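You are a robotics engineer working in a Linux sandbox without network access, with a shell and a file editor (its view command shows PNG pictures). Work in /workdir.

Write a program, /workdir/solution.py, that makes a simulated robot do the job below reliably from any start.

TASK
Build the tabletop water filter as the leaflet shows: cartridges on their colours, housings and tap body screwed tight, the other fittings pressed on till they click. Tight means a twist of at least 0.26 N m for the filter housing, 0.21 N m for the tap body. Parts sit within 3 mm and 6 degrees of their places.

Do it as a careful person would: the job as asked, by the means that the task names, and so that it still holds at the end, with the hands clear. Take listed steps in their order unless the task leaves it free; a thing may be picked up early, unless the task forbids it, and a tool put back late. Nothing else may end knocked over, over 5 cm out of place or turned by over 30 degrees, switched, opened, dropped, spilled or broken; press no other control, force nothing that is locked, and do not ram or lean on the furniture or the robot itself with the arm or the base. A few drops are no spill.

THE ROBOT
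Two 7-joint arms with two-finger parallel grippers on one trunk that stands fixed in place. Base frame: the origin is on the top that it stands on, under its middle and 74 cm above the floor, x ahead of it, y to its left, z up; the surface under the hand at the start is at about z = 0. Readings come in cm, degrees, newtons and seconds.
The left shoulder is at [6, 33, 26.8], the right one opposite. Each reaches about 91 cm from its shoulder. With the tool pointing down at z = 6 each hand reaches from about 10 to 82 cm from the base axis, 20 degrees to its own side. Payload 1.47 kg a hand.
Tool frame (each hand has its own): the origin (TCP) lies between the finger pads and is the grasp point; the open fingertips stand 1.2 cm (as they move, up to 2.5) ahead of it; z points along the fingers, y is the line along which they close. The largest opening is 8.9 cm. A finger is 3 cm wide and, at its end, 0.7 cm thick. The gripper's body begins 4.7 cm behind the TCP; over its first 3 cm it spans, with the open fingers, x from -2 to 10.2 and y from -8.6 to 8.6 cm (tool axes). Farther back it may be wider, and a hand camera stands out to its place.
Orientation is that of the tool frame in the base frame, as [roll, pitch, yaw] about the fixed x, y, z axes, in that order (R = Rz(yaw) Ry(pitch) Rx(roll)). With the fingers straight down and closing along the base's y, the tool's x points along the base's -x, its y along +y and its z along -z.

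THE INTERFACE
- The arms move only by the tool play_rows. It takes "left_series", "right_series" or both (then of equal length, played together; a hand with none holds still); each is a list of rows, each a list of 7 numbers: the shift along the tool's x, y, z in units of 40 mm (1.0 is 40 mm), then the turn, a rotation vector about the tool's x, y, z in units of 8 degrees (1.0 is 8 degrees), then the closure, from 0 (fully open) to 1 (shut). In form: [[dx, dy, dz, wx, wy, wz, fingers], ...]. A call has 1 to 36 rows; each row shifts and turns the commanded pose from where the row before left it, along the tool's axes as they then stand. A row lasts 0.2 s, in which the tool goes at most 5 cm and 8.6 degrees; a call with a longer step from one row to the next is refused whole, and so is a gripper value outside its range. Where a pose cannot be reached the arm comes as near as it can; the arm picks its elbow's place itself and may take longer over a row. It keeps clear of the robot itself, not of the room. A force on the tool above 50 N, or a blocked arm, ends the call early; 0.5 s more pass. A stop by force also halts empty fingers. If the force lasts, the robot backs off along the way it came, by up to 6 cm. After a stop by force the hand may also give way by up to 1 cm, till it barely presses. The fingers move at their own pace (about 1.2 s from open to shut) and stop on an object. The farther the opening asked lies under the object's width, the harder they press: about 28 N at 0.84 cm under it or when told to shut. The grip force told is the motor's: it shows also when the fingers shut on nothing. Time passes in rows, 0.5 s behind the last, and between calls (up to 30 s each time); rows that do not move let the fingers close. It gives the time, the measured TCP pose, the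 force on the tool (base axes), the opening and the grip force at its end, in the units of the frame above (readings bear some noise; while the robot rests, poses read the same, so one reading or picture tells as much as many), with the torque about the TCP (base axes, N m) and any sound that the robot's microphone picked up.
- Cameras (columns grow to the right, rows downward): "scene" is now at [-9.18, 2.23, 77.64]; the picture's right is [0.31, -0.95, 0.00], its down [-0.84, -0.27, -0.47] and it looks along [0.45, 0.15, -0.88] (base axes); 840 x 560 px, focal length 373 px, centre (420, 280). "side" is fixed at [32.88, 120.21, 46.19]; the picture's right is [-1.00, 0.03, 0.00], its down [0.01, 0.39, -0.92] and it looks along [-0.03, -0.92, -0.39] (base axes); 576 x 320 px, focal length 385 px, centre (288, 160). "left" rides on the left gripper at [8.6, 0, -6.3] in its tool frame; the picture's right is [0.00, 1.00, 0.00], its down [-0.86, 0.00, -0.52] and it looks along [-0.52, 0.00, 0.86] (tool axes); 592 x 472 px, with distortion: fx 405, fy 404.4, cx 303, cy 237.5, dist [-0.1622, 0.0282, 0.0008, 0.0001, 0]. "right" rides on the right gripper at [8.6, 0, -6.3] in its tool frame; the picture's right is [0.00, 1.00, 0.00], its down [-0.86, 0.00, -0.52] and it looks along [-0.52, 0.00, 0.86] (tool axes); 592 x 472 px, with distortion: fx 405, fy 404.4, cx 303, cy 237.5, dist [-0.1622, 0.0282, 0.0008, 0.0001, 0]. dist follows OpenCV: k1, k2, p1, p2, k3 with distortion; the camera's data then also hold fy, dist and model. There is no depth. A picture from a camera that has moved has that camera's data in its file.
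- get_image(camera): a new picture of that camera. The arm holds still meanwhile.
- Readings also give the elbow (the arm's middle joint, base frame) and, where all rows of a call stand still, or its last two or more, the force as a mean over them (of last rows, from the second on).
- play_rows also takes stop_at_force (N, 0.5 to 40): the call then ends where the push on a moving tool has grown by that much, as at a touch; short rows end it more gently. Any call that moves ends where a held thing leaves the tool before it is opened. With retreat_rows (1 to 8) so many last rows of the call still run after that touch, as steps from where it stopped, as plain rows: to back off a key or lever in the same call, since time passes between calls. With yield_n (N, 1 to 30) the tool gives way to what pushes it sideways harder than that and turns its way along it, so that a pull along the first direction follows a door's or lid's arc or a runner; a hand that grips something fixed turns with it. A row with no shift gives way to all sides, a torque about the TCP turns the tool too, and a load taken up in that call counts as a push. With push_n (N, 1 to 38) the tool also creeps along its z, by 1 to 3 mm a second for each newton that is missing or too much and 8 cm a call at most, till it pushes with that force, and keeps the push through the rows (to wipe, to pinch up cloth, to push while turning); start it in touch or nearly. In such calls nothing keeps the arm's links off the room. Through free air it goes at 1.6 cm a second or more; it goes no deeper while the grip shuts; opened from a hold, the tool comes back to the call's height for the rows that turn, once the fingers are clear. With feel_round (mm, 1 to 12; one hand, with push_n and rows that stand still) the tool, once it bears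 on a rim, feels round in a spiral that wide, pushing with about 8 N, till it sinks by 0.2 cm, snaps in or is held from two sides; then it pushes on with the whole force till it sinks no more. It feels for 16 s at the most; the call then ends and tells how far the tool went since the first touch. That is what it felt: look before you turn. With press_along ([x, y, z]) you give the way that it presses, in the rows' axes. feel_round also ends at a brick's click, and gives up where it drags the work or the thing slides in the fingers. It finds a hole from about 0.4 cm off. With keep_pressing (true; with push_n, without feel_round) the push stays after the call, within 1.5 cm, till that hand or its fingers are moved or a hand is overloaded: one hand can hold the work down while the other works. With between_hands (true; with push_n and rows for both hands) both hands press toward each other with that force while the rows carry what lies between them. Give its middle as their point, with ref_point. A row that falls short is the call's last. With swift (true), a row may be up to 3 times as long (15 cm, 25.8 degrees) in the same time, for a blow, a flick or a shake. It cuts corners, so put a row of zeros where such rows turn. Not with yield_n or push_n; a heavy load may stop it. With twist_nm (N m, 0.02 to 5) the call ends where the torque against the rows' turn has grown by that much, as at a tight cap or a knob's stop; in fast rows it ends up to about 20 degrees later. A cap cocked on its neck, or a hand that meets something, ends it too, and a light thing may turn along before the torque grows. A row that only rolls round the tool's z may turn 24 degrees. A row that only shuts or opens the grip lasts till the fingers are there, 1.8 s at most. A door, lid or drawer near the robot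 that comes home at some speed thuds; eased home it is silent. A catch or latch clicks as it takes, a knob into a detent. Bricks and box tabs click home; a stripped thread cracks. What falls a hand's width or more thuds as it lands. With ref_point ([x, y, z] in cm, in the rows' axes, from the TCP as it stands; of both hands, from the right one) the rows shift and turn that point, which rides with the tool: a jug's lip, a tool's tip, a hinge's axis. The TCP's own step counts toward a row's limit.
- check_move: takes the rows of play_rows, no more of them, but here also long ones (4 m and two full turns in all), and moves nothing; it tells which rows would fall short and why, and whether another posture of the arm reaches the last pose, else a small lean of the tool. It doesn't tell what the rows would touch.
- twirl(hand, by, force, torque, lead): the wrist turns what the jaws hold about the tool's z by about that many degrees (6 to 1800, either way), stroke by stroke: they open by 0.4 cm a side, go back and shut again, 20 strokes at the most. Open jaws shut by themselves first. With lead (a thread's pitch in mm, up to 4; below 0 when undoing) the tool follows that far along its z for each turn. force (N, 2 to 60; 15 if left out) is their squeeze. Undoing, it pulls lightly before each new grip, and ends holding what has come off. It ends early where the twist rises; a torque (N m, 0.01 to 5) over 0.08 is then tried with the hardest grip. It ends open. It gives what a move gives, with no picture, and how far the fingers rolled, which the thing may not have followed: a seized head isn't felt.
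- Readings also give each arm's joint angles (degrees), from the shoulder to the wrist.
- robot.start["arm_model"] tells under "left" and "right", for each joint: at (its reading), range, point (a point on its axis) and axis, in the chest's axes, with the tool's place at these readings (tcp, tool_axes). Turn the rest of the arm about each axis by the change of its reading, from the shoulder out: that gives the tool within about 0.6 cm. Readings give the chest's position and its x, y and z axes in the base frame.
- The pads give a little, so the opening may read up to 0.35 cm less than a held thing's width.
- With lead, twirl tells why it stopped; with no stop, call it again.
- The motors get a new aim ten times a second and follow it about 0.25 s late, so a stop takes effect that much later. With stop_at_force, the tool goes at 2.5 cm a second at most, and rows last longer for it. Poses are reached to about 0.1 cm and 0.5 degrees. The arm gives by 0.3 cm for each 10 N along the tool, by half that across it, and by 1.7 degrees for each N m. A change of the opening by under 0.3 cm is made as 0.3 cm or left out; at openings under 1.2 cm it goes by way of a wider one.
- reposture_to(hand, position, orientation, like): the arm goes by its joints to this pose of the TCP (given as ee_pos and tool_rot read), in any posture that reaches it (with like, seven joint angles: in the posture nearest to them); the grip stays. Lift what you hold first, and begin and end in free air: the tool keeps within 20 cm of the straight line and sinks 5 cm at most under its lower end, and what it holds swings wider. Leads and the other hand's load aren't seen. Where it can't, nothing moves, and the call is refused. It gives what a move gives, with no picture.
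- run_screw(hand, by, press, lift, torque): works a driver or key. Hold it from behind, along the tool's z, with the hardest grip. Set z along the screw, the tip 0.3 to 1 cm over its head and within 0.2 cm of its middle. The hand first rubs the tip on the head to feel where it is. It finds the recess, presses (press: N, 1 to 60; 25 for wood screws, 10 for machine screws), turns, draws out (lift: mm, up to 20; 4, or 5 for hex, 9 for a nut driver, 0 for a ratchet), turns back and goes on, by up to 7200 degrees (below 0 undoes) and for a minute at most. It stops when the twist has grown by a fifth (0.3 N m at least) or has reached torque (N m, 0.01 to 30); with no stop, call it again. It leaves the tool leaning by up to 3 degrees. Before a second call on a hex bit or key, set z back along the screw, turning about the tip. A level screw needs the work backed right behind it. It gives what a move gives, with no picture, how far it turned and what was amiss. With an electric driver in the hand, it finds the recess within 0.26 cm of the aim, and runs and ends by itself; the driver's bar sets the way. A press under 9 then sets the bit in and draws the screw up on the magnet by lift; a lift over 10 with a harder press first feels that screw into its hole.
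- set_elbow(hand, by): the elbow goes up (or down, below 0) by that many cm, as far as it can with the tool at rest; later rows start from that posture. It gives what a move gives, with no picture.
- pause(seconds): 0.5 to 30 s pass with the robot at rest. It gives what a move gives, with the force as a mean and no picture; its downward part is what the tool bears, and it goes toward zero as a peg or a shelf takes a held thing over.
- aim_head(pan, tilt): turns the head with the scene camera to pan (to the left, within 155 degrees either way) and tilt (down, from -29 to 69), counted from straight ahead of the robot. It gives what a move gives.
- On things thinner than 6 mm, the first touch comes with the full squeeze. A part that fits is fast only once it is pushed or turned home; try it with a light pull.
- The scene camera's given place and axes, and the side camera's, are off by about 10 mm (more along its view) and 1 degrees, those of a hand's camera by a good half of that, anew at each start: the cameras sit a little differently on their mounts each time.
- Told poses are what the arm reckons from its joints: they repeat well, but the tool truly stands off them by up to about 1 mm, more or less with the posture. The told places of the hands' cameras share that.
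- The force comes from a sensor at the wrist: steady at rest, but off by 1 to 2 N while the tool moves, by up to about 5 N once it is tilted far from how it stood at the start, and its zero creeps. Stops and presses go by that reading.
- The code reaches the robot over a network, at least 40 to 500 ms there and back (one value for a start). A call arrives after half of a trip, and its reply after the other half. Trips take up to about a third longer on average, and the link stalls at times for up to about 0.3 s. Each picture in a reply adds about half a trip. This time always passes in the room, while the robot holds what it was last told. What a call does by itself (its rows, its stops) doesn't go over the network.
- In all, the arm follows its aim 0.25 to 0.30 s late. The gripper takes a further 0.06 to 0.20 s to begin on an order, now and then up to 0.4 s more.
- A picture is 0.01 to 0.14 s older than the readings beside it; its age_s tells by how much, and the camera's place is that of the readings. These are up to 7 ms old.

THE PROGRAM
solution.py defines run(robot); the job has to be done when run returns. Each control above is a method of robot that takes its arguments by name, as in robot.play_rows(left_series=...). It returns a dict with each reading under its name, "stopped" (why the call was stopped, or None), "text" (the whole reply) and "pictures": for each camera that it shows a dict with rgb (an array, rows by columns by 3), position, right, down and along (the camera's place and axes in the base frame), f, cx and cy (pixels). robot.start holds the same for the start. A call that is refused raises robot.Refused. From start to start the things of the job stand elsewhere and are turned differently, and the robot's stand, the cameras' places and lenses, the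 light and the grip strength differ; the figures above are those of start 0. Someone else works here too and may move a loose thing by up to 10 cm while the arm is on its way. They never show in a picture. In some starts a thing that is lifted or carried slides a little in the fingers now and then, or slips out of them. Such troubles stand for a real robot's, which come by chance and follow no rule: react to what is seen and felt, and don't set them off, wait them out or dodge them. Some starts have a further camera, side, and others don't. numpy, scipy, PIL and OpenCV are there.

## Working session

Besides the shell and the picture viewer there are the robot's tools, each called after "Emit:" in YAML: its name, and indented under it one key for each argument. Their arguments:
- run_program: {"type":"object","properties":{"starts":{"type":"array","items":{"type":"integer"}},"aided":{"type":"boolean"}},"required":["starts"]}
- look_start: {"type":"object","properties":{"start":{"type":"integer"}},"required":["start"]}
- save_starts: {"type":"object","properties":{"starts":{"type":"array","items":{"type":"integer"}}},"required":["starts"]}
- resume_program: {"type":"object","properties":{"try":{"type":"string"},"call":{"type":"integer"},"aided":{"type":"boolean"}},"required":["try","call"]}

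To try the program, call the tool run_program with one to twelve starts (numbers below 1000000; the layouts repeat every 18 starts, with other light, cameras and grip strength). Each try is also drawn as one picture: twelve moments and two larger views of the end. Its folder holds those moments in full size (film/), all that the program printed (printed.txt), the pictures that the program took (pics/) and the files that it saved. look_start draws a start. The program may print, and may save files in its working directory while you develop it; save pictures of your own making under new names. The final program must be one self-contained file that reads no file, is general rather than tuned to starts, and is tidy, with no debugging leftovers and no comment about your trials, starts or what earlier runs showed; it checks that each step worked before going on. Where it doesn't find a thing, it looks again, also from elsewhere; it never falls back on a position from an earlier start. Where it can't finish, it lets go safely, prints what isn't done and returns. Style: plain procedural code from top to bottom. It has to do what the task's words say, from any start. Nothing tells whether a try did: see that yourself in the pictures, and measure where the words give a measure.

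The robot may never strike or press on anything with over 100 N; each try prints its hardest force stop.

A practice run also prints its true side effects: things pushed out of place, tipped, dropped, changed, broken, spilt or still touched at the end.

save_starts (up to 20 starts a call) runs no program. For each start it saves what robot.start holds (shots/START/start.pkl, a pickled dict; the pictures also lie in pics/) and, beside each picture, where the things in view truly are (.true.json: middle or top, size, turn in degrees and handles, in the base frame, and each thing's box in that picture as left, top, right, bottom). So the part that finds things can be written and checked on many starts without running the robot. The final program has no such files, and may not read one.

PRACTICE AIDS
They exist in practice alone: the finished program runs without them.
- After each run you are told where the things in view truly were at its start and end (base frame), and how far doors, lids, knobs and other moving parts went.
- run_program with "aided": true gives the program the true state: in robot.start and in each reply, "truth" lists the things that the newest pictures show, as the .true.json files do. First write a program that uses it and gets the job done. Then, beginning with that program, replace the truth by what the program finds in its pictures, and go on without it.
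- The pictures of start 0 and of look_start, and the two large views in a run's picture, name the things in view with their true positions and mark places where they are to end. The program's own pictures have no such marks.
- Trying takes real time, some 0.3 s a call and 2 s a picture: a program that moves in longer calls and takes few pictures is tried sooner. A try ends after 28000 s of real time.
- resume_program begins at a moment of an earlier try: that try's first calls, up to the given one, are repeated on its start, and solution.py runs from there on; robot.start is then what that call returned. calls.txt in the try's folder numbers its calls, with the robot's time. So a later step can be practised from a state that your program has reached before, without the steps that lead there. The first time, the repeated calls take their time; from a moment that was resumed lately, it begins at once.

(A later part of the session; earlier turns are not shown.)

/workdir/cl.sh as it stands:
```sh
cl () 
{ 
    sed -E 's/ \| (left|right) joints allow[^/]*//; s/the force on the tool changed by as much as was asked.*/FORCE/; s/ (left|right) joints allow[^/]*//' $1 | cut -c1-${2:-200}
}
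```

Emit:
run_program:
  starts: [23,24,25,26]
  aided: true

```text
start 23: the program ran to its end; ended at 2483 s after 1145 calls; force stops 29, the hardest at 102 N; side effects: none; picture: runs/011_start23/film.png
truly, at the start (base frame, cm): filter base middle [27.2, -5.2, 3.1], turned -88.0 degrees; sealing ring middle [21.0, 38.3, 1.4], turned -91.0 degrees; yellow cartridge middle [58.3, 7.5, 4.6], turned 18.0 degrees; sealing ring middle [20.8, 29.7, 1.4], turned -91.0 degrees; black cartridge middle [54.2, 22.7, 4.6], turned -16.0 degrees; sealing ring middle [20.7, 21.1, 1.4], turned -91.0 degrees; green cartridge middle [28.6, 30.3, 5.1], turned -173.0 degrees; tap washer middle [22.1, -46.2, 1.5], turned -94.0 degrees; drip well middle [30.4, -46.8, 1.4], turned -94.0 degrees; drip grid middle [31.1, -37.5, 1.8], turned -94.0 degrees; filter housing middle [9.6, 47.2, 2.8], turned 133.0 degrees; filter housing middle [38.0, 29.4, 5.6], turned -91.0 degrees; filter housing middle [37.9, 20.8, 5.6], turned -91.0 degrees; red elbow middle [22.6, -58.7, 0.8], turned -128.0 degrees; orange elbow middle [7.4, -46.1, 0.8], turned -122.0 degrees; pressure gauge middle [7.0, -17.0, 1.7], turned -118.0 degrees
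truly, at the end (base frame, cm): filter base middle [32.5, -8.1, 3.1], turned -9.0 degrees; sealing ring middle [21.1, -2.8, 3.9], turned -161.0 degrees; yellow cartridge middle [21.2, -2.8, 8.3], turned 78.0 degrees; sealing ring middle [38.0, -5.5, 3.9], turned 151.0 degrees; black cartridge middle [29.6, -4.1, 8.3], turned 13.0 degrees; sealing ring middle [29.6, -4.1, 3.9], turned -44.0 degrees; green cartridge middle [37.9, -5.5, 8.3], turned -135.0 degrees; tap washer middle [37.3, -12.8, 4.0], turned 171.0 degrees; drip well middle [43.9, -13.7, 4.6], turned 171.0 degrees; drip grid middle [44.0, -13.7, 5.4], turned -9.0 degrees; filter housing middle [38.0, -5.4, 9.2], turned 148.0 degrees; filter housing middle [29.6, -4.1, 9.2], turned -66.0 degrees; filter housing middle [21.2, -2.7, 9.2], turned -19.0 degrees; red elbow middle [22.3, 6.8, 1.7], turned -89.0 degrees; orange elbow middle [34.0, 25.9, 2.2], turned -168.0 degrees; pressure gauge middle [50.8, 10.6, 2.0], turned -123.0 degrees
ERR tap body TimeoutError('cap')
ERR flow knob TimeoutError('cap')
ERR orange elbow TimeoutError('cap')
ERR red elbow Trouble('no hand finds a way to move it')
ERR gauge TimeoutError('cap')
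ERR spout Trouble('no hand finds a way to move it')
2483 6430 168

start 24: the program ran to its end; ended at 1442 s after 593 calls; force stops 0; side effects: none; picture: runs/011_start24/film.png
truly, at the start (base frame, cm): filter base middle [28.0, -1.3, 3.1], turned -90.0 degrees; sealing ring middle [21.4, 38.6, 1.4], turned -90.0 degrees; yellow cartridge middle [45.7, 9.2, 4.6], turned -113.0 degrees; sealing ring middle [21.4, 30.0, 1.4], turned -90.0 degrees; black cartridge middle [26.4, 48.9, 4.6], turned -154.0 degrees; sealing ring middle [21.4, 21.4, 1.4], turned -90.0 degrees; green cartridge middle [29.9, 27.7, 5.1], turned -134.0 degrees; tap washer middle [23.5, -47.1, 1.5], turned -89.0 degrees; drip well middle [31.8, -46.9, 1.4], turned -89.0 degrees; drip grid middle [31.7, -37.6, 1.8], turned -89.0 degrees; filter housing middle [49.5, 45.6, 2.8], turned 43.0 degrees; filter housing middle [38.6, 30.0, 5.6], turned -90.0 degrees; filter housing middle [38.6, 21.4, 5.6], turned -90.0 degrees; red elbow middle [23.8, -24.0, 1.1], turned 122.0 degrees; orange elbow middle [2.7, -41.5, 0.8], turned 47.0 degrees; pressure gauge middle [13.2, -10.7, 1.7], turned -122.0 degrees
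truly, at the end (base frame, cm): filter base middle [27.8, -1.3, 3.1], turned -91.0 degrees; sealing ring middle [31.2, 2.2, 3.9], turned -132.0 degrees; yellow cartridge middle [31.5, 10.7, 8.3], turned -103.0 degrees; sealing ring middle [31.2, -6.4, 3.9], turned -59.0 degrees; black cartridge middle [31.4, 2.2, 8.3], turned 116.0 degrees; sealing ring middle [31.4, 10.6, 3.9], turned -127.0 degrees; green cartridge middle [31.2, -6.3, 8.3], turned 173.0 degrees; tap washer middle [23.7, -6.8, 4.0], turned 101.0 degrees; drip well middle [23.9, -13.5, 4.6], turned 90.0 degrees; drip grid middle [23.9, -13.5, 5.4], turned -90.0 degrees; filter housing middle [31.2, -6.3, 9.2], turned 41.0 degrees; filter housing middle [31.4, 10.7, 9.2], turned -104.0 degrees; filter housing middle [31.3, 2.2, 9.2], turned -134.0 degrees; red elbow middle [23.4, 12.8, 5.4], turned -91.0 degrees; orange elbow middle [2.7, -41.5, 0.8], turned 47.0 degrees; pressure gauge middle [23.8, 3.3, 5.4], turned 145.0 degrees
ERR orange elbow Trouble('no hand finds a way to move it')
1442 3937 69

start 25: the program ran to its end; ended at 1188 s after 564 calls; force stops 0; side effects: none; picture: runs/011_start25/film.png
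truly, at the start (base frame, cm): filter base middle [30.4, 9.7, 3.1], turned -93.0 degrees; sealing ring middle [26.4, 53.6, 1.4], turned -90.0 degrees; yellow cartridge middle [45.6, 52.9, 5.1], turned -93.0 degrees; sealing ring middle [26.4, 45.0, 1.4], turned -90.0 degrees; black cartridge middle [53.5, 29.3, 4.6], turned -144.0 degrees; sealing ring middle [26.4, 36.4, 1.4], turned -90.0 degrees; green cartridge middle [32.9, 48.2, 5.1], turned -13.0 degrees; tap washer middle [26.4, -32.8, 1.5], turned -92.0 degrees; drip well middle [34.7, -33.0, 1.4], turned -92.0 degrees; drip grid middle [34.9, -23.7, 1.8], turned -92.0 degrees; filter housing middle [40.0, 63.8, 2.8], turned -46.0 degrees; filter housing middle [43.6, 45.0, 5.6], turned -90.0 degrees; filter housing middle [43.6, 36.4, 5.6], turned -90.0 degrees; red elbow middle [11.5, 1.9, 0.8], turned -34.0 degrees; orange elbow middle [24.3, -13.5, 1.4], turned 145.0 degrees; pressure gauge middle [47.0, 4.3, 1.7], turned -151.0 degrees
truly, at the end (base frame, cm): filter base middle [30.4, 9.7, 3.1], turned -93.0 degrees; sealing ring middle [34.4, 21.4, 3.9], turned -123.0 degrees; yellow cartridge middle [34.5, 21.5, 8.3], turned -146.0 degrees; sealing ring middle [34.0, 13.0, 3.9], turned 62.0 degrees; black cartridge middle [34.1, 13.0, 8.3], turned -170.0 degrees; sealing ring middle [33.7, 4.6, 3.9], turned -14.0 degrees; green cartridge middle [33.7, 4.5, 8.3], turned -86.0 degrees; tap washer middle [26.1, 4.3, 4.0], turned 58.0 degrees; drip well middle [26.1, -2.4, 4.6], turned -92.0 degrees; drip grid middle [26.1, -2.5, 5.4], turned -92.0 degrees; filter housing middle [33.6, 4.5, 9.2], turned 68.0 degrees; filter housing middle [34.0, 13.0, 9.2], turned -160.0 degrees; filter housing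 middle [34.4, 21.5, 9.2], turned -161.0 degrees; red elbow middle [26.5, 23.9, 5.4], turned -93.0 degrees; orange elbow middle [26.3, 19.4, 5.4], turned -93.0 degrees; pressure gauge middle [26.6, 14.3, 5.4], turned -180.0 degrees
1188 3172 63

start 26: the program ran to its end; ended at 1027 s after 487 calls; force stops 0; side effects: wp body is still touched; picture: runs/011_start26/film.png
truly, at the start (base frame, cm): filter base middle [32.7, -8.6, 3.1], turned -89.0 degrees; sealing ring middle [27.0, 32.7, 1.4], turned -90.0 degrees; yellow cartridge middle [55.1, 8.7, 4.6], turned 131.0 degrees; sealing ring middle [27.0, 24.1, 1.4], turned -90.0 degrees; black cartridge middle [29.0, 42.0, 4.6], turned 63.0 degrees; sealing ring middle [27.0, 15.5, 1.4], turned -90.0 degrees; green cartridge middle [38.0, 22.2, 5.1], turned 88.0 degrees; tap washer middle [26.5, -50.3, 1.5], turned -94.0 degrees; drip well middle [34.8, -50.9, 1.4], turned -94.0 degrees; drip grid middle [35.5, -41.6, 1.8], turned -94.0 degrees; filter housing middle [35.8, 29.0, 3.3], turned -123.0 degrees; filter housing middle [44.2, 24.0, 5.6], turned -90.0 degrees; filter housing middle [44.2, 15.4, 5.6], turned -90.0 degrees; red elbow middle [29.1, -62.0, 0.8], turned -80.0 degrees; orange elbow middle [21.6, -34.8, 0.8], turned -111.0 degrees; pressure gauge middle [16.8, -18.2, 1.7], turned -167.0 degrees
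truly, at the end (base frame, cm): filter base middle [32.7, -8.6, 3.1], turned -89.0 degrees; sealing ring middle [36.2, -13.6, 3.9], turned -66.0 degrees; yellow cartridge middle [36.1, 3.5, 8.3], turned 142.0 degrees; sealing ring middle [36.1, -5.0, 3.9], turned 156.0 degrees; black cartridge middle [36.3, -5.0, 8.3], turned -4.0 degrees; sealing ring middle [36.1, 3.5, 3.9], turned -108.0 degrees; green cartridge middle [36.3, -13.6, 8.3], turned 47.0 degrees; tap washer middle [28.8, -14.1, 4.0], turned 98.0 degrees; drip well middle [29.0, -20.8, 4.6], turned 91.0 degrees; drip grid middle [29.1, -20.9, 5.4], turned -89.0 degrees; filter housing middle [36.3, -13.5, 9.2], turned 157.0 degrees; filter housing middle [36.1, 3.5, 9.2], turned -102.0 degrees; filter housing middle [36.2, -5.0, 9.2], turned -119.0 degrees; red elbow middle [29.1, -62.0, 0.8], turned -80.0 degrees; orange elbow middle [21.6, -34.8, 0.8], turned -111.0 degrees; pressure gauge middle [16.8, -18.2, 1.7], turned -167.0 degrees
ERR drip grid Trouble('no hand finds a way to move it')
ERR tap body TimeoutError('cap')
1026 3048 66
```

```bash
cd /workdir; . ./cl.sh; for s in 23 24 25 26; do echo == $s; cl runs/011_start$s/notes.txt 130 | grep -E '^[0-9]' | grep -E ' (after ring|TAMP|bear ring|drag|sq|GIVEUP|TROUBLE|LOST|MOVED|ERROR)' | head -24; done
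```

```text
== 23
58 120 after ring 0.73 [0.06 0.14 0.67 -7.95 -10.3 -3.65] true [0.12 -0.29 -0.20 19.0 123.0]
58 120 TAMP 10
61 127 bear ring -0.43 15.0
65 131 after ring 0.64 [0.03 0.15 0.84 -16.5 0.34 -0.23] true [0.18 -0.26 -0.10 18.0 121.0]
65 131 TAMP 16
68 139 bear ring -0.13 0
69 140 dragA [-4.20 4.30 11.2 -0.02 -0.06 0.01]
70 141 dragB [1.00 -2.50 6.00 -0.20 -0.12 0]
72 142 after ring 0.67 [0.02 -0.09 -0.02 0.22 -0.16 -0.80] true [-0.02 -0.10 -0.10 0 120.0]
90 177 after ring 0.74 [0 -0.03 0.71 -13.3 0.89 -5.98] true [0.06 0.04 -0.30 14.0 -125.0]
90 177 TAMP 10
93 183 bear ring -0.37 15.0
97 187 after ring 0.68 [0.02 0.01 0.77 -11.1 7.28 0.03] true [0.06 0.02 -0.30 14.0 -125.0]
97 187 TAMP 16
100 194 bear ring -0.13 0
101 196 dragA [-1.00 -3.90 9.30 -0.13 -0.01 0]
102 197 dragB [3.10 0 6.20 0.02 -0.07 0]
104 198 after ring 0.74 [0.04 -0.05 0.03 1.23 -0.50 -0.79] true [0.06 -0.05 -0.10 0 -124.0]
110 218 TROUBLE the ring has slid in the fingers
126 245 after ring 0.75 [0.03 0.10 0 0.37 0.44 -2.17] true [0 -0.09 -0.10 0 72.0]
373 802 TROUBLE the drip grid does not sit right
385 827 TROUBLE the fingers did not get the drip grid
431 900 TROUBLE the drip grid does not go onto its seat
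551 1177 TROUBLE the tap body does not come tight
== 24
58 133 after ring 0.68 [0.09 0.04 0.87 -10.0 11.0 -2.07] true [0.23 -0.01 -0.50 18.0 -126.0]
58 133 TAMP 10
61 141 bear ring -0.31 15.0
65 145 after ring 0.68 [0.08 0.02 0.86 -8.99 10.4 0.45] true [0.23 -0.05 -0.50 18.0 -126.0]
65 145 TAMP 16
68 153 bear ring -0.14 0
69 154 dragA [-2.20 -3.60 8.40 -0.03 -0.05 -0.02]
70 156 dragB [2.80 -1.10 6.00 0 -0.21 -0.01]
72 157 after ring 0.66 [-0.01 -0.08 0.01 -0.30 -0.36 -3.53] true [0.01 -0.14 -0.10 0 -127.0]
79 176 TROUBLE the ring has slid in the fingers
98 213 after ring 0.76 [-0.03 -0.10 0 -0.30 -0.30 0.60] true [0.05 -0.01 -0.10 0 -132.0]
102 222 LOST the ring is not where it was
117 257 after ring 0.76 [-0.01 -0.02 0.68 -13.1 0.99 0.77] true [0.03 0.04 -0.30 11.0 -57.0]
117 257 TAMP 10
120 267 bear ring -0.04 0
124 271 after ring 0.65 [-0.05 -0.05 0.07 1.07 -0.27 0.15] true [0.04 -0.07 -0.10 0 -59.0]
158 345 LOST the green cartridge is not where it was
178 390 LOST the housing is not where it was
506 1243 TROUBLE the right hand did not get there: None right hand out of reach, approached as far as the arm can: row 12 (row 12:
507 1244 ERROR orange elbow Trouble('no hand finds a way to move it') 
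== 25
54 111 after ring 0.67 [-0.06 0.12 0.98 -13.6 -9.07 2.17] true [0.16 0.24 -0.40 18.0 -124.0]
54 111 TAMP 10
59 122 bear ring -0.40 15.0
63 125 after ring 0.61 [0.01 0.12 1.17 -8.45 -8.97 2.57] true [0.09 0.28 0.30 11.0 -124.0]
63 125 TAMP 16
66 132 bear ring -0.39 15.0
67 133 dragA [0.60 -0.60 0.80 -0.03 -0.05 0]
68 134 dragB [0 0 -0.10 0.01 0 0.01]
70 135 after ring 0.63 [0.10 0.16 0.90 -0.42 -13.2 3.22] true [0.10 0.26 0.40 10.0 -124.0]
70 135 TAMP 22
73 142 sq 0
74 143 sq 5.25 1.90
77 146 after ring 0.74 [0.01 -0.01 0.81 -14.6 3.53 2.31] true [0.11 -0.01 -0.30 16.0 -122.0]
77 146 GIVEUP ring
79 155 MOVED the ring lies differently
92 176 after ring 0.79 [0.08 0.01 0.01 0.41 0.29 0.03] true [-0.03 -0.01 -0.10 0 62.0]
106 201 after ring 0.72 [0.04 0.01 -0.01 0.04 0.65 0.77] true [0.07 0.06 -0.10 0 -13.0]
173 351 LOST the housing is not where it was
272 599 TROUBLE a move was refused: it found no way there; nothing moved 
== 26
56 113 after ring 0.76 [0.03 0.06 -0.01 -0.28 -0.37 -2.22] true [0.10 -0.03 -0.10 0 -108.0]
66 134 after ring 0.76 [-0.04 -0.10 0 -0.32 -0.21 -1.62] true [-0.05 -0.04 -0.10 0 156.0]
83 168 after ring 0.62 [-0.11 -0.06 0 -0.57 0.60 0.91] true [0.02 -0.02 -0.10 0 -66.0]
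245 548 LOST the mineral cartridge is not where it was
291 637 TROUBLE the drip grid does not sit right
309 667 TROUBLE the drip grid does not sit right
314 677 TROUBLE the fingers did not get the drip grid
321 688 LOST it has slipped out of the fingers/ stopped in row 3 (left hand): the held thing left the tool; the commanded pose is 
325 694 ERROR drip grid Trouble('no hand finds a way to move it') 
487 1026 ERROR tap body TimeoutError('cap') "solution.py", line 407, in command
```

```bash
cd /workdir; ls; wc -l src/*.py; ls runs | tail -12
```

```text
__pycache__
build.py
c6.pkl
cal1.pkl
cal1.py
cl.sh
core.py
dev.py
dv.py
e1.py
e2.py
e3.py
ed.py
fake.py
kin0.py
lg.py
lib0.py
m1.pkl
m1.py
m10.py
m11.py
m2.pkl
m2.py
m3.py
m4.py
m5.py
m6.py
m7.py
m8.py
m9.pkl
m9.py
mkw.py
mont.py
ortho.py
ov.py
pics
runs
shots
solution.py
src
src_c3
src_c6
src_c7
src_c8
start0
t1.py
t10.py
t11.py
t12.py
t13.py
t14.py
t15.py
t16.py
t17.py
t18.py
t19.py
t2.py
t20.py
t21.py
t22.py
t23.py
t24.py
t25.py
t26.py
t27.py
t28.py
t29.py
t3.py
t30.py
t31.py
t32.py
t33.py
t34.py
t4.py
t5.py
t6.py
t7.py
t8.py
t9.py
u.py
v
vis0.py
w
x
   97 src/10_head.py
  154 src/20_arm.py
  248 src/30_move.py
  142 src/40_shapes.py
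  243 src/50_see.py
  187 src/60_find.py
  126 src/65_room.py
  262 src/70_plan.py
   93 src/75_survey.py
  322 src/80_handle.py
  100 src/90_job.py
 1974 total
008_start14
009_start15
009_start16
009_start17
010_start19
010_start20
010_start21
010_start22
011_start23
011_start24
011_start25
011_start26
```

```bash
cd /workdir; cat src/90_job.py
```

```text
# ---------------------------------------------------------------- the job

def on_deck(at, height=0.0):
    return shift(*at, DECK + height)


STEPS = ([("ring", on_deck(at)) for at in SOCKETS.values()]
         + [(colour + " cartridge", on_deck(at)) for colour, at in SOCKETS.items()]
         + [("housing", on_deck(at, 0.45)) for at in SOCKETS.values()]
         + [("tap washer", on_deck(STUD)), ("drip well", on_deck(WELL_FRAME)), ("mineral cartridge", on_deck(STUBS["pink"])),
            ("drip grid", on_deck(WELL_FRAME, 0.35)), ("tap body", on_deck(STUD, 0.6)),
            ("flow knob", on_deck(STUBS["blue"])), ("orange elbow", on_deck(STUBS["orange"])),
            ("red elbow", on_deck(STUBS["red"])), ("gauge", on_deck(STUBS["grey"])), ("spout", on_deck(STUD, 5.6))])


def choose(kind, goal, banned):
    """A loose thing of the kind, and the way for its next move."""
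    if not any(thing["kind"] == kind and not thing.get("mounted") for thing in S["things"]):
        seek(kind)
    loose = [thing for thing in S["things"] if thing["kind"] == kind and not thing.get("mounted")]
    trouble = Trouble("it was not found")
    astray = [thing for thing in loose if np.linalg.norm((thing["pose"] - goal)[:2, 3]) < 4]
    for thing in astray or sorted(loose, key=lambda thing: not upright(thing["pose"])):
        try:
            return thing, plan(thing, goal, banned)
        except Trouble as error:
            trouble = error
    raise trouble


def free_hand(thing, way):
    """Leaves the hand empty and clear, with what it held standing at a free spot."""
    hand, kind = way["hand"], thing["kind"]
    if S[hand]["load"] is None:
        if opening(hand) < way["width"] + 0.4:
            set_grip(hand, way["width"] + 2 * way["gap"])
        return rise(hand, np.clip(lacking_height(tool(hand), tool_points(hand), map_room(S["things"]), 0), 0, 12))
    rise(hand, 11 if kind == "housing" and way["final"] else 4)
    way["grasp"], rest = inverse(S[hand]["held"]), way["goal"]
    rest = shift(*-middle(SHAPES[kind], rest)[:2], -lowest(kind, rest)) @ rest
    for S["margin"] in MARGINS[:2]:
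        for aside in list(islice(ways_aside(kind, rest, way, hand, tool(hand)[:3, 3] * (1, 1, 0), S["room"]), 0, 20, 2)):
            with suppress(Trouble):
                return set_down(thing, aside)
    raise Trouble("there is no free spot for it")


def move(thing, way, banned):
    """Makes one move of a thing. If that fails, the hand is freed and the hold is not tried again."""
    grip = way["hand"], thing["pose"] @ way["grasp"]
    try:
        take(thing, way)
        if way["final"]:
            fit(thing, way)
        else:
            set_down(thing, way)
    except Trouble as trouble:
        note("TROUBLE", trouble, said())
        banned.append(grip)
        free_hand(thing, way)


def mount(kind, place):
    """Puts a thing of the kind in its place on the base, by way of free spots where it has to be gripped anew."""
    banned, S["searches"] = [], 0
    for _ in range(12):
        thing, way = choose(kind, S["base"]["pose"] @ place, banned)
        hand, S["room"] = way["hand"], map_room(S["things"])
        note("PLAN", kind, hand, way["final"], lean(thing["pose"] @ way["grasp"]), lean(way["goal"] @ way["grasp"]), way["width"], way["gap"], thing["pose"][:3, 3])
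        try:
            move(thing, way, banned)
        except Moved as trouble:
            note("MOVED", trouble)
            continue
        except Lost as trouble:
            note("LOST", trouble, said())
            last = thing["pose"] if S[hand]["load"] is None else tool(hand) @ S[hand]["held"]
            S["things"], S[hand]["load"] = others_than(thing), None
            seek(kind, hand, middle(SHAPES[kind], last))
        if thing.get("mounted"):
            return
    raise Trouble("it did not go on in many tries")


def run(robot):
    S.clear()
    S.update(robot=robot, reading=robot.start, views=[], fine={}, heard="", busy=None)
    learn_arms(robot.start)
    steps = list(STEPS)
    try:
        survey()
        while steps:
            mount(*steps[0])
            steps.pop(0)
    except Trouble as trouble:
        print("Stopped (%s). Not done: %s." % (trouble, ", ".join(kind for kind, _ in steps)))
    S["room"] = map_room(S["things"])
    for hand in HANDS:
        park(hand)
```

```bash
cd /workdir; cat src/80_handle.py
```

```text
# ---------------------------------------------------------------- taking a thing

def set_grip(hand, width):
    S[hand]["grip"] = width
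    command("play_rows", **{hand + "_series": rows_through(np.eye(4), [np.eye(4)], width)})


def rise(hand, height):
    play(hand, line(tool(hand), raised(tool(hand), height)))


def lower(hand, aim, newtons, slow=1.0):
    """Goes over the aim and down to it, slowly on the last stretch, till a touch; returns how far it stays above it."""
    height = max(tool(hand)[2, 3] - aim[2, 3], 0)
    over, near = raised(aim, height), raised(aim, min(slow, height))
    play(hand, line(tool(hand), over) + line(over, near, 0.5) + line(near, aim, 0.2), stop_at_force=newtons)
    return tool(hand)[2, 3] - aim[2, 3]


def holds_it(way):
    return max(way["width"] - (0.75 if way["width"] < 1 else 0.45), 0.1) < opening(way["hand"]) < way["width"] + 0.35


def take(thing, way):
    """Looks at a thing from just above it, and grips it."""
    hand, kind, grasp, others = way["hand"], thing["kind"], way["grasp"], others_than(thing)
    park(OTHER[hand])
    S["busy"], S[hand]["grip"] = hand, way["width"] + 2 * way["gap"]
    travel(hand, hover_pose(kind, thing["pose"], way))
    if abs(opening(hand) - S[hand]["grip"]) > 0.35:
        set_grip(hand, S[hand]["grip"])
    view = look(hand)
    quality, pose = best_variant(kind, thing["pose"], [view], others, (20, 10, 5, 3), 0.3, 4)
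    pose = settle(kind, at_rest(kind, pose), [view], others, (3, 2), 0.03, 0.3)[0]
    note("see", kind, quality, inverse(thing["pose"]) @ pose, view=view, pose=pose)
    if quality < FAIR - 0.05 * S["searches"]:
        raise Lost("the %s is not where it was" % kind)
    change, thing["pose"] = inverse(thing["pose"]) @ pose, pose
    S["room"] = map_room(others)
    blocked = all(crowding(raised(pose @ grasp, ease), way["width"], way["gap"] - ease, S["room"], own_map(kind, pose)) is None
                  for ease in (0, 0.15))
    if blocked or np.linalg.norm(change[:3, 3]) > 2 or np.linalg.norm(turn_vector(change)) > 15:
        raise Moved("the %s lies differently" % kind)
    beyond = 0.25 if kind == "ring" else 0
    short = lower(hand, raised(pose @ grasp, -beyond), 6, 0.6) - beyond
    note("down", kind, short, inverse(pose @ grasp) @ tool(hand), S["reading"]["stopped"])
    if short > (0.15 if kind in DROPPED else 0.4):
        raise Trouble("the fingers met something beside the %s" % kind)
    held = inverse(grasp) @ inverse(pose) @ raised(pose, -short)
    set_grip(hand, 0)
    note("grip", kind, opening(hand), S["reading"][hand + "_gripper_force"])
    if not holds_it(way):
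        raise Trouble("the fingers did not get the %s" % kind)
    hold(hand, kind, held)


def hold(hand, kind, held):
    """Keeps the pose of a thing in the tool's frame."""
    S[hand]["held"], S[hand]["load"] = held, carry(held, SHAPES[kind]["points"][::3])


def find_in_hand(view, kind, way):
    """Finds how the thing sits in the fingers; returns whether it has slid."""
    hand, form, sights = way["hand"], SHAPES[kind], [(view, open_part(view))]
    pads, pose = tool(hand) @ shift(0, 0, fingertip(way["width"]) - 1), tool(hand) @ S[hand]["held"]
    firm, loose = [0.12, 0.05, 0.05, 0.4, 0.6, 2], [0.3, 0.05, 0.3, 0.7, 4, 3]
    if kind == "ring":
        firm, loose = [0.25, 0.25, 0.08, 3, 3, 3], [0.3, 0.25, 0.3, 4, 4, 3]
    best, quality, _ = refine(sights, form, pose, pads, firm, (12, 7, 4, 2, 2))
    downs = [-UP, pads[:3, 2]][:1 + (lean(pads) > 20)]
    slid = [refine(sights, form, shift(*down * far) @ pads @ turn((0, 1, 0), angle) @ inverse(pads) @ pose, pads, loose, (12, 5))
            for down in downs for far in (0, 0.5, 1, 1.5) for angle in (0, -8, 8, -16, 16)]
    other, other_quality, _ = refine(sights, form, max(slid, key=lambda fit: fit[1])[0], pads, loose, (4, 2, 2))
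    note("held", kind, quality, inverse(pads) @ best @ inverse(pose) @ pads, "|", other_quality, inverse(pads) @ other @ inverse(pose) @ pads, view=view, pose=other if other_quality > 1.15 * quality + 0.02 else best)
    if other_quality > 1.15 * quality + 0.02:
        best = other
    hold(hand, kind, inverse(tool(hand)) @ best)
    change = inverse(pose) @ best
    return np.linalg.norm(change[:3, 3]) > 0.5 or np.linalg.norm(turn_vector(change)) > 5


def find_base(view, way):
    """Fits the base anew, and moves the way's goal and all that is mounted with it."""
    base, form = S["base"]["pose"], SHAPES["base"]
    sights = [(view, open_part(view, hiders(view, "base", base, S["things"])))]
    pose, quality, _ = refine(sights, form, base, shift(*way["goal"][:3, 3]), [0.3, 0.3, 0.1, 0.05, 0.05, 1], (10, 5, 3, 2))
    if quality < 0.4:
        wide = refine(sights, form, base, shift(*way["goal"][:3, 3]), [2, 2, 0.1, 0.05, 0.05, 6], (50, 30, 16, 8, 4, 2))
        pose, quality = wide[:2] if wide[1] > 1.3 * quality else (pose, quality)
    goal = pose @ inverse(base) @ way["goal"]
    note("base", "base", quality, inverse(way["goal"]) @ goal, view=view if quality < 0.45 else None, pose=pose)
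    way["goal"], S["base"]["pose"] = goal, pose
    for thing in S["things"]:
        if thing.get("mounted"):
            thing["pose"] = pose @ inverse(base) @ thing["pose"]


# ---------------------------------------------------------------- putting it down

PRESSED = ("mineral cartridge", "flow knob", "gauge", "orange elbow", "red elbow", "spout")
FLIMSY = ("ring", "tap washer", "drip well", "drip grid")  # a push would tip these in the fingers
TRIALS = ((0, 0), (-0.17, 0), (0.17, 0), (-0.08, 0.15), (0.08, -0.15), (0.08, 0.15), (-0.08, -0.15), (-0.34, 0), (0.34, 0))
GIVE = np.array([[0.025, 0, 0.016], [0, 0.011, 0], [0.016, 0, 0.05]])  # of the tool in cm per N: outward, across, up


def aim_of(kind, way):
    """The tool's pose for letting the thing go."""
    way["grasp"] = inverse(S[way["hand"]]["held"])
    return release_pose(kind, way["goal"], way) @ way["grasp"]


def bring(thing, way, height):
    """Carries the thing to that height over its goal, and there sees where exactly both are."""
    hand, kind = way["hand"], thing["kind"]
    for _ in range(3):
        travel(hand, raised(aim_of(kind, way), height))
        if not sight(thing, way):
            return
        if crowding(aim_of(kind, way), way["width"], 0.2, S["room"], EMPTY["near"]) is None:
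            raise Trouble("the %s has slid in the fingers" % kind)


def sight(thing, way):
    """Takes a picture of the held thing over its goal; returns whether it has slid."""
    hand = way["hand"]
    if opening(hand) < way["width"] / 8:
        raise Lost("the %s has slipped out" % thing["kind"])
    view = look(hand)
    slid = find_in_hand(view, thing["kind"], way)
    thing["pose"] = tool(hand) @ S[hand]["held"]
    if way["final"]:
        find_base(view, way)
    return slid


def let_go(thing, way):
    hand = way["hand"]
    thing["pose"] = at_rest(thing["kind"], tool(hand) @ S[hand]["held"])
    S[hand]["load"] = None
    set_grip(hand, max(opening(hand), way["width"]) + 0.6)
    rise(hand, 7)


def set_down(thing, way):
    """Leaves the thing at a free spot."""
    bring(thing, way, 2.5)
    short = lower(way["hand"], raised(aim_of(thing["kind"], way), -0.4), 4) - 0.4
    note("set", thing["kind"], short)
    if short > 0.5:
        raise Trouble("the spot for the %s is not free" % thing["kind"])
    let_go(thing, way)


def clicked():
    return "snap" in S["heard"] or "click" in S["heard"]


def push(hand, forces, floor=-np.inf):
    """Pushes straight down with one force after the other, till a click or the floor is reached; then lets up."""
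    start, sent = tool(hand), np.zeros(3)
    outward = turn(UP, bearing(start[:3, 3] - S[hand]["points"][1]))[:3, :3]
    for newtons in forces:
        lacking = felt(hand)[:3] - newtons * UP
        if clicked() or tool(hand)[2, 3] < floor:
            break
        if lacking[2] < -1.5:
            step = outward @ GIVE @ outward.T @ lacking
            play(hand, [shift(*step) @ tool(hand)] * 2)
            sent += step
            note("push", newtons, felt(hand)[:3], (tool(hand) - start)[:3, 3], S["heard"])
    play(hand, [shift(*((tool(hand) - start)[:3, 3] - sent)) @ tool(hand)])


def insert(thing, way):
    """Brings the thing onto its seat, as far as it goes with a light push; where it catches, tries round about."""
    hand, kind = way["hand"], thing["kind"]
    entry, beyond = ENTRY[kind], 0 if kind in DROPPED else 0.3
    limit = entry + 0.35 if kind in SCREWED else np.clip(entry - 0.5, 0.3, 0.75)
    bring(thing, way, hover_height(kind, way))
    tare(hand)
    if kind == "housing" and (lower(hand, raised(aim_of(kind, way), entry + 2), 5, 0) > 0.5 or sight(thing, way)):
        raise Trouble("the housing does not go over its cartridge")
    aim = aim_of(kind, way)
    for offset in TRIALS:
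        offset = turn(UP, bearing(aim[:3, 0]))[:3, :3] @ (*offset, -beyond)
        short = lower(hand, shift(*offset) @ aim, 3.5, entry + beyond + 0.3) - beyond
        note("touch", kind, short, turn(UP, -bearing(aim[:3, 0]))[:2, :2] @ (tool(hand)[:2, 3] - aim[:2, 3]), felt(hand), S["heard"])
        if short > entry + 0.6:
            break
        for forces in ((6,), (11,) * 4) if kind not in FLIMSY else ((2.5,),):
            if short > limit and not clicked():
                push(hand, forces, aim[2, 3] + limit - 0.1)
                short = lower(hand, raised(tool(hand), aim[2, 3] - beyond - tool(hand)[2, 3]), 3.5, 3) - beyond
                note("felt", kind, short, turn(UP, -bearing(aim[:3, 0]))[:2, :2] @ (tool(hand)[:2, 3] - aim[:2, 3]), S["heard"])
        if short < limit or clicked():
            return
        rise(hand, entry + 0.4 - short)
    raise Trouble("the %s does not go onto its seat" % kind)


def about(point, degrees):
    """The pose that turns about the upright through a point."""
    return placed(*point, degrees) @ shift(*-point)


def free_turn(hand, pose, width, sense):
    """How far the upright tool can turn from the pose, to the left (1) or to the right (-1), up to 280 degrees."""
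    angles, others = joints(hand), rest_of_robot(hand)
    angles[6] += roll_sense(hand) * turn_vector(inverse(tool(hand)) @ pose)[2]
    for angle in range(10, 281, 10):
        angles[6] -= roll_sense(hand) * sense * 10
        if (abs(angles[6]) > ROLL_LIMIT - 8 or not is_clear(hand, angles, hand_points(width), others, S["room"])
                or crowding(pose @ turn(UP, -sense * angle), width, 0.3, S["room"], EMPTY["near"]) is None):
            return angle - 10
    return 280


def roll_rows(degrees, pace, width):
    """Rows that roll the tool about its own axis."""
    count = int(abs(degrees) / pace) + 1
    return rows_through(np.eye(4), [turn(UP, degrees * (k + 1) / count) for k in range(count)], width)


def tighten(hand, axis, twist):
    """Turns on in small steps; returns whether the thing then bears the twist with some to spare."""
    for _ in range(10):
        if felt(hand)[5] > 1.2 * twist:
            return True
        play(hand, [about(axis, -2) @ tool(hand)] * 2)
        note("twist", felt(hand)[5], bearing(tool(hand)[:3, 0]), S["heard"])
    return felt(hand)[5] > twist


def screw(thing, way):
    """Screws the thing on, stroke by stroke, till it is tight."""
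    hand, kind, width, axis = way["hand"], thing["kind"], way["width"], way["goal"][:3, 3]
    height, turned, series = axis[2] + way["tips"] + fingertip(width) + 0.1, 0, hand + "_series"
    guard = {"push_n": 5, "twist_nm": 1.3 * SCREWED[kind]}
    while turned < 2200:
        start = tool(hand)
        span = max(free_turn(hand, pointing_down((*axis[:2], height), bearing(start[:3, 0])), width, -1), 20)
        if turned and turned + span < 750:
            stopped = command("play_rows", **{series: roll_rows(span, 23.9, 0)}, **guard)["stopped"]
        else:
            stopped = play(hand, [about(axis, -angle) @ start for angle in np.linspace(0, span, int(span / 8.4) + 2)[1:]], **guard)
        turned += (bearing(start[:3, 0]) - bearing(tool(hand)[:3, 0]) + 20) % 360 - 20
        note("stroke", kind, span, turned, (tool(hand) - start)[:3, 3], felt(hand), stopped and stopped[:20])
        if (stopped or felt(hand)[5] > SCREWED[kind]) and tighten(hand, axis, SCREWED[kind]):
            return
        set_grip(hand, width + 0.7)
        upright_tool = pointing_down((*axis[:2], height), bearing(tool(hand)[:3, 0]))
        rows = rows_through(tool(hand), line(tool(hand), upright_tool), width + 0.7)
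        rows += roll_rows(-free_turn(hand, upright_tool, width, 1), 23.9, width + 0.7) + roll_rows(0, 1, width + 0.7)
        S[hand]["grip"] = 0
        command("play_rows", **{series: rows + roll_rows(0, 1, 0)})
    raise Trouble("the %s does not come tight" % kind)


def bear_on(thing, way, point, forces):
    """Presses on a point of a thing in its place with the shut fingertips."""
    hand, kind, S["deadline"] = way["hand"], thing["kind"], np.inf
    holds = touches(hand, spins(kind)[:1] if kind in ROUND else ALL_ROUND)
    for touch in islice(ways_to_take(kind, shift(*point), holds, S["room"], [], EMPTY["near"]), 1):
        aim, S[hand]["grip"] = shift(*point) @ touch["grasp"], 0
        travel(hand, raised(aim, 2.5))
        set_grip(hand, 0)
        tare(hand)
        short = lower(hand, raised(aim, -0.4), 4, 1.8) - 0.4
        note("bear", kind, short, lean(aim))
        push(hand, forces, point[2] - 1.5)
        rise(hand, 7)


def seen_on_seat(view, kind, goal, others):
    """The pose in which a picture shows a thing that was left on its seat: home, too high, or caught on one side."""
    form, height = SHAPES[kind], ENTRY[kind] or 1.25
    socket = [(SHAPES["socket"], goal)] if kind == "ring" else []
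    sights = [(view, open_part(view, hiders(view, kind, goal, others) + socket))]
    guesses = [goal, raised(goal, 0.6)] + [
        goal @ shift(*(0.15 * heading(side) + height / 2 * UP)) @ turn(heading(side - 90), 10.5 * height)
        for side in range(0, 360, 45) if kind in FLIMSY]
    fits = [refine(sights, form, guess, guess, [0.15, 0.15, 0.3, 2, 2, 8], (10, 6, 4, 2, 2)) for guess in guesses]
    return max(fits, key=lambda fit: fit[1] * (1.1 if fit is fits[0] else 1))[:2]


def in_place(thing, way):
    """Whether a picture shows the thing in its place; keeps where it is seen."""
    kind, view = thing["kind"], look(way["hand"])
    thing["pose"] = way["goal"]
    find_base(view, way)
    thing["pose"], quality = seen_on_seat(view, kind, way["goal"], others_than(thing))
    off = inverse(way["goal"]) @ thing["pose"]
    note("after", kind, quality, off, "true", true_rel(_TN.get(kind, kind), way["goal"]), view=view, pose=thing["pose"])
    return quality > 0.2 and np.linalg.norm(off[:3, 3]) < 0.35 and np.linalg.norm(turn_vector(off)[:2]) < 3.8


def tamp(thing, way, newtons):
    """Presses down the side on which a ring has caught on its socket."""
    high_side = heading(bearing(-thing["pose"][:3, 2]))
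    bear_on(thing, way, way["goal"][:3, 3] + 2.75 * high_side + 1.5 * UP, (newtons,))


def fit(thing, way):
    """Puts the held thing in its place, and makes sure that it is there."""
    hand, kind, S["heard"] = way["hand"], thing["kind"], ""
    insert(thing, way)
    if kind in PRESSED:
        push(hand, (11, 17, 17, 22, 22, 26, 26))
    if kind in SCREWED:
        screw(thing, way)
    let_go(thing, way)
    if kind in PRESSED and kind != "spout" and not clicked():
        bear_on(thing, way, way["goal"][:3, 3] + SHAPES[kind]["points"][:, 2].max() * UP, (12, 22, 30, 36))
    seated = in_place(thing, way)
    for newtons in (10, 16, 22):
        if kind == "ring" and not seated:
            tamp(thing, way, newtons)
            seated = in_place(thing, way)
    if not (clicked() if kind in PRESSED else seated):
        raise Trouble("the %s does not sit right" % kind)
    thing.update(pose=way["goal"], mounted=True)
```

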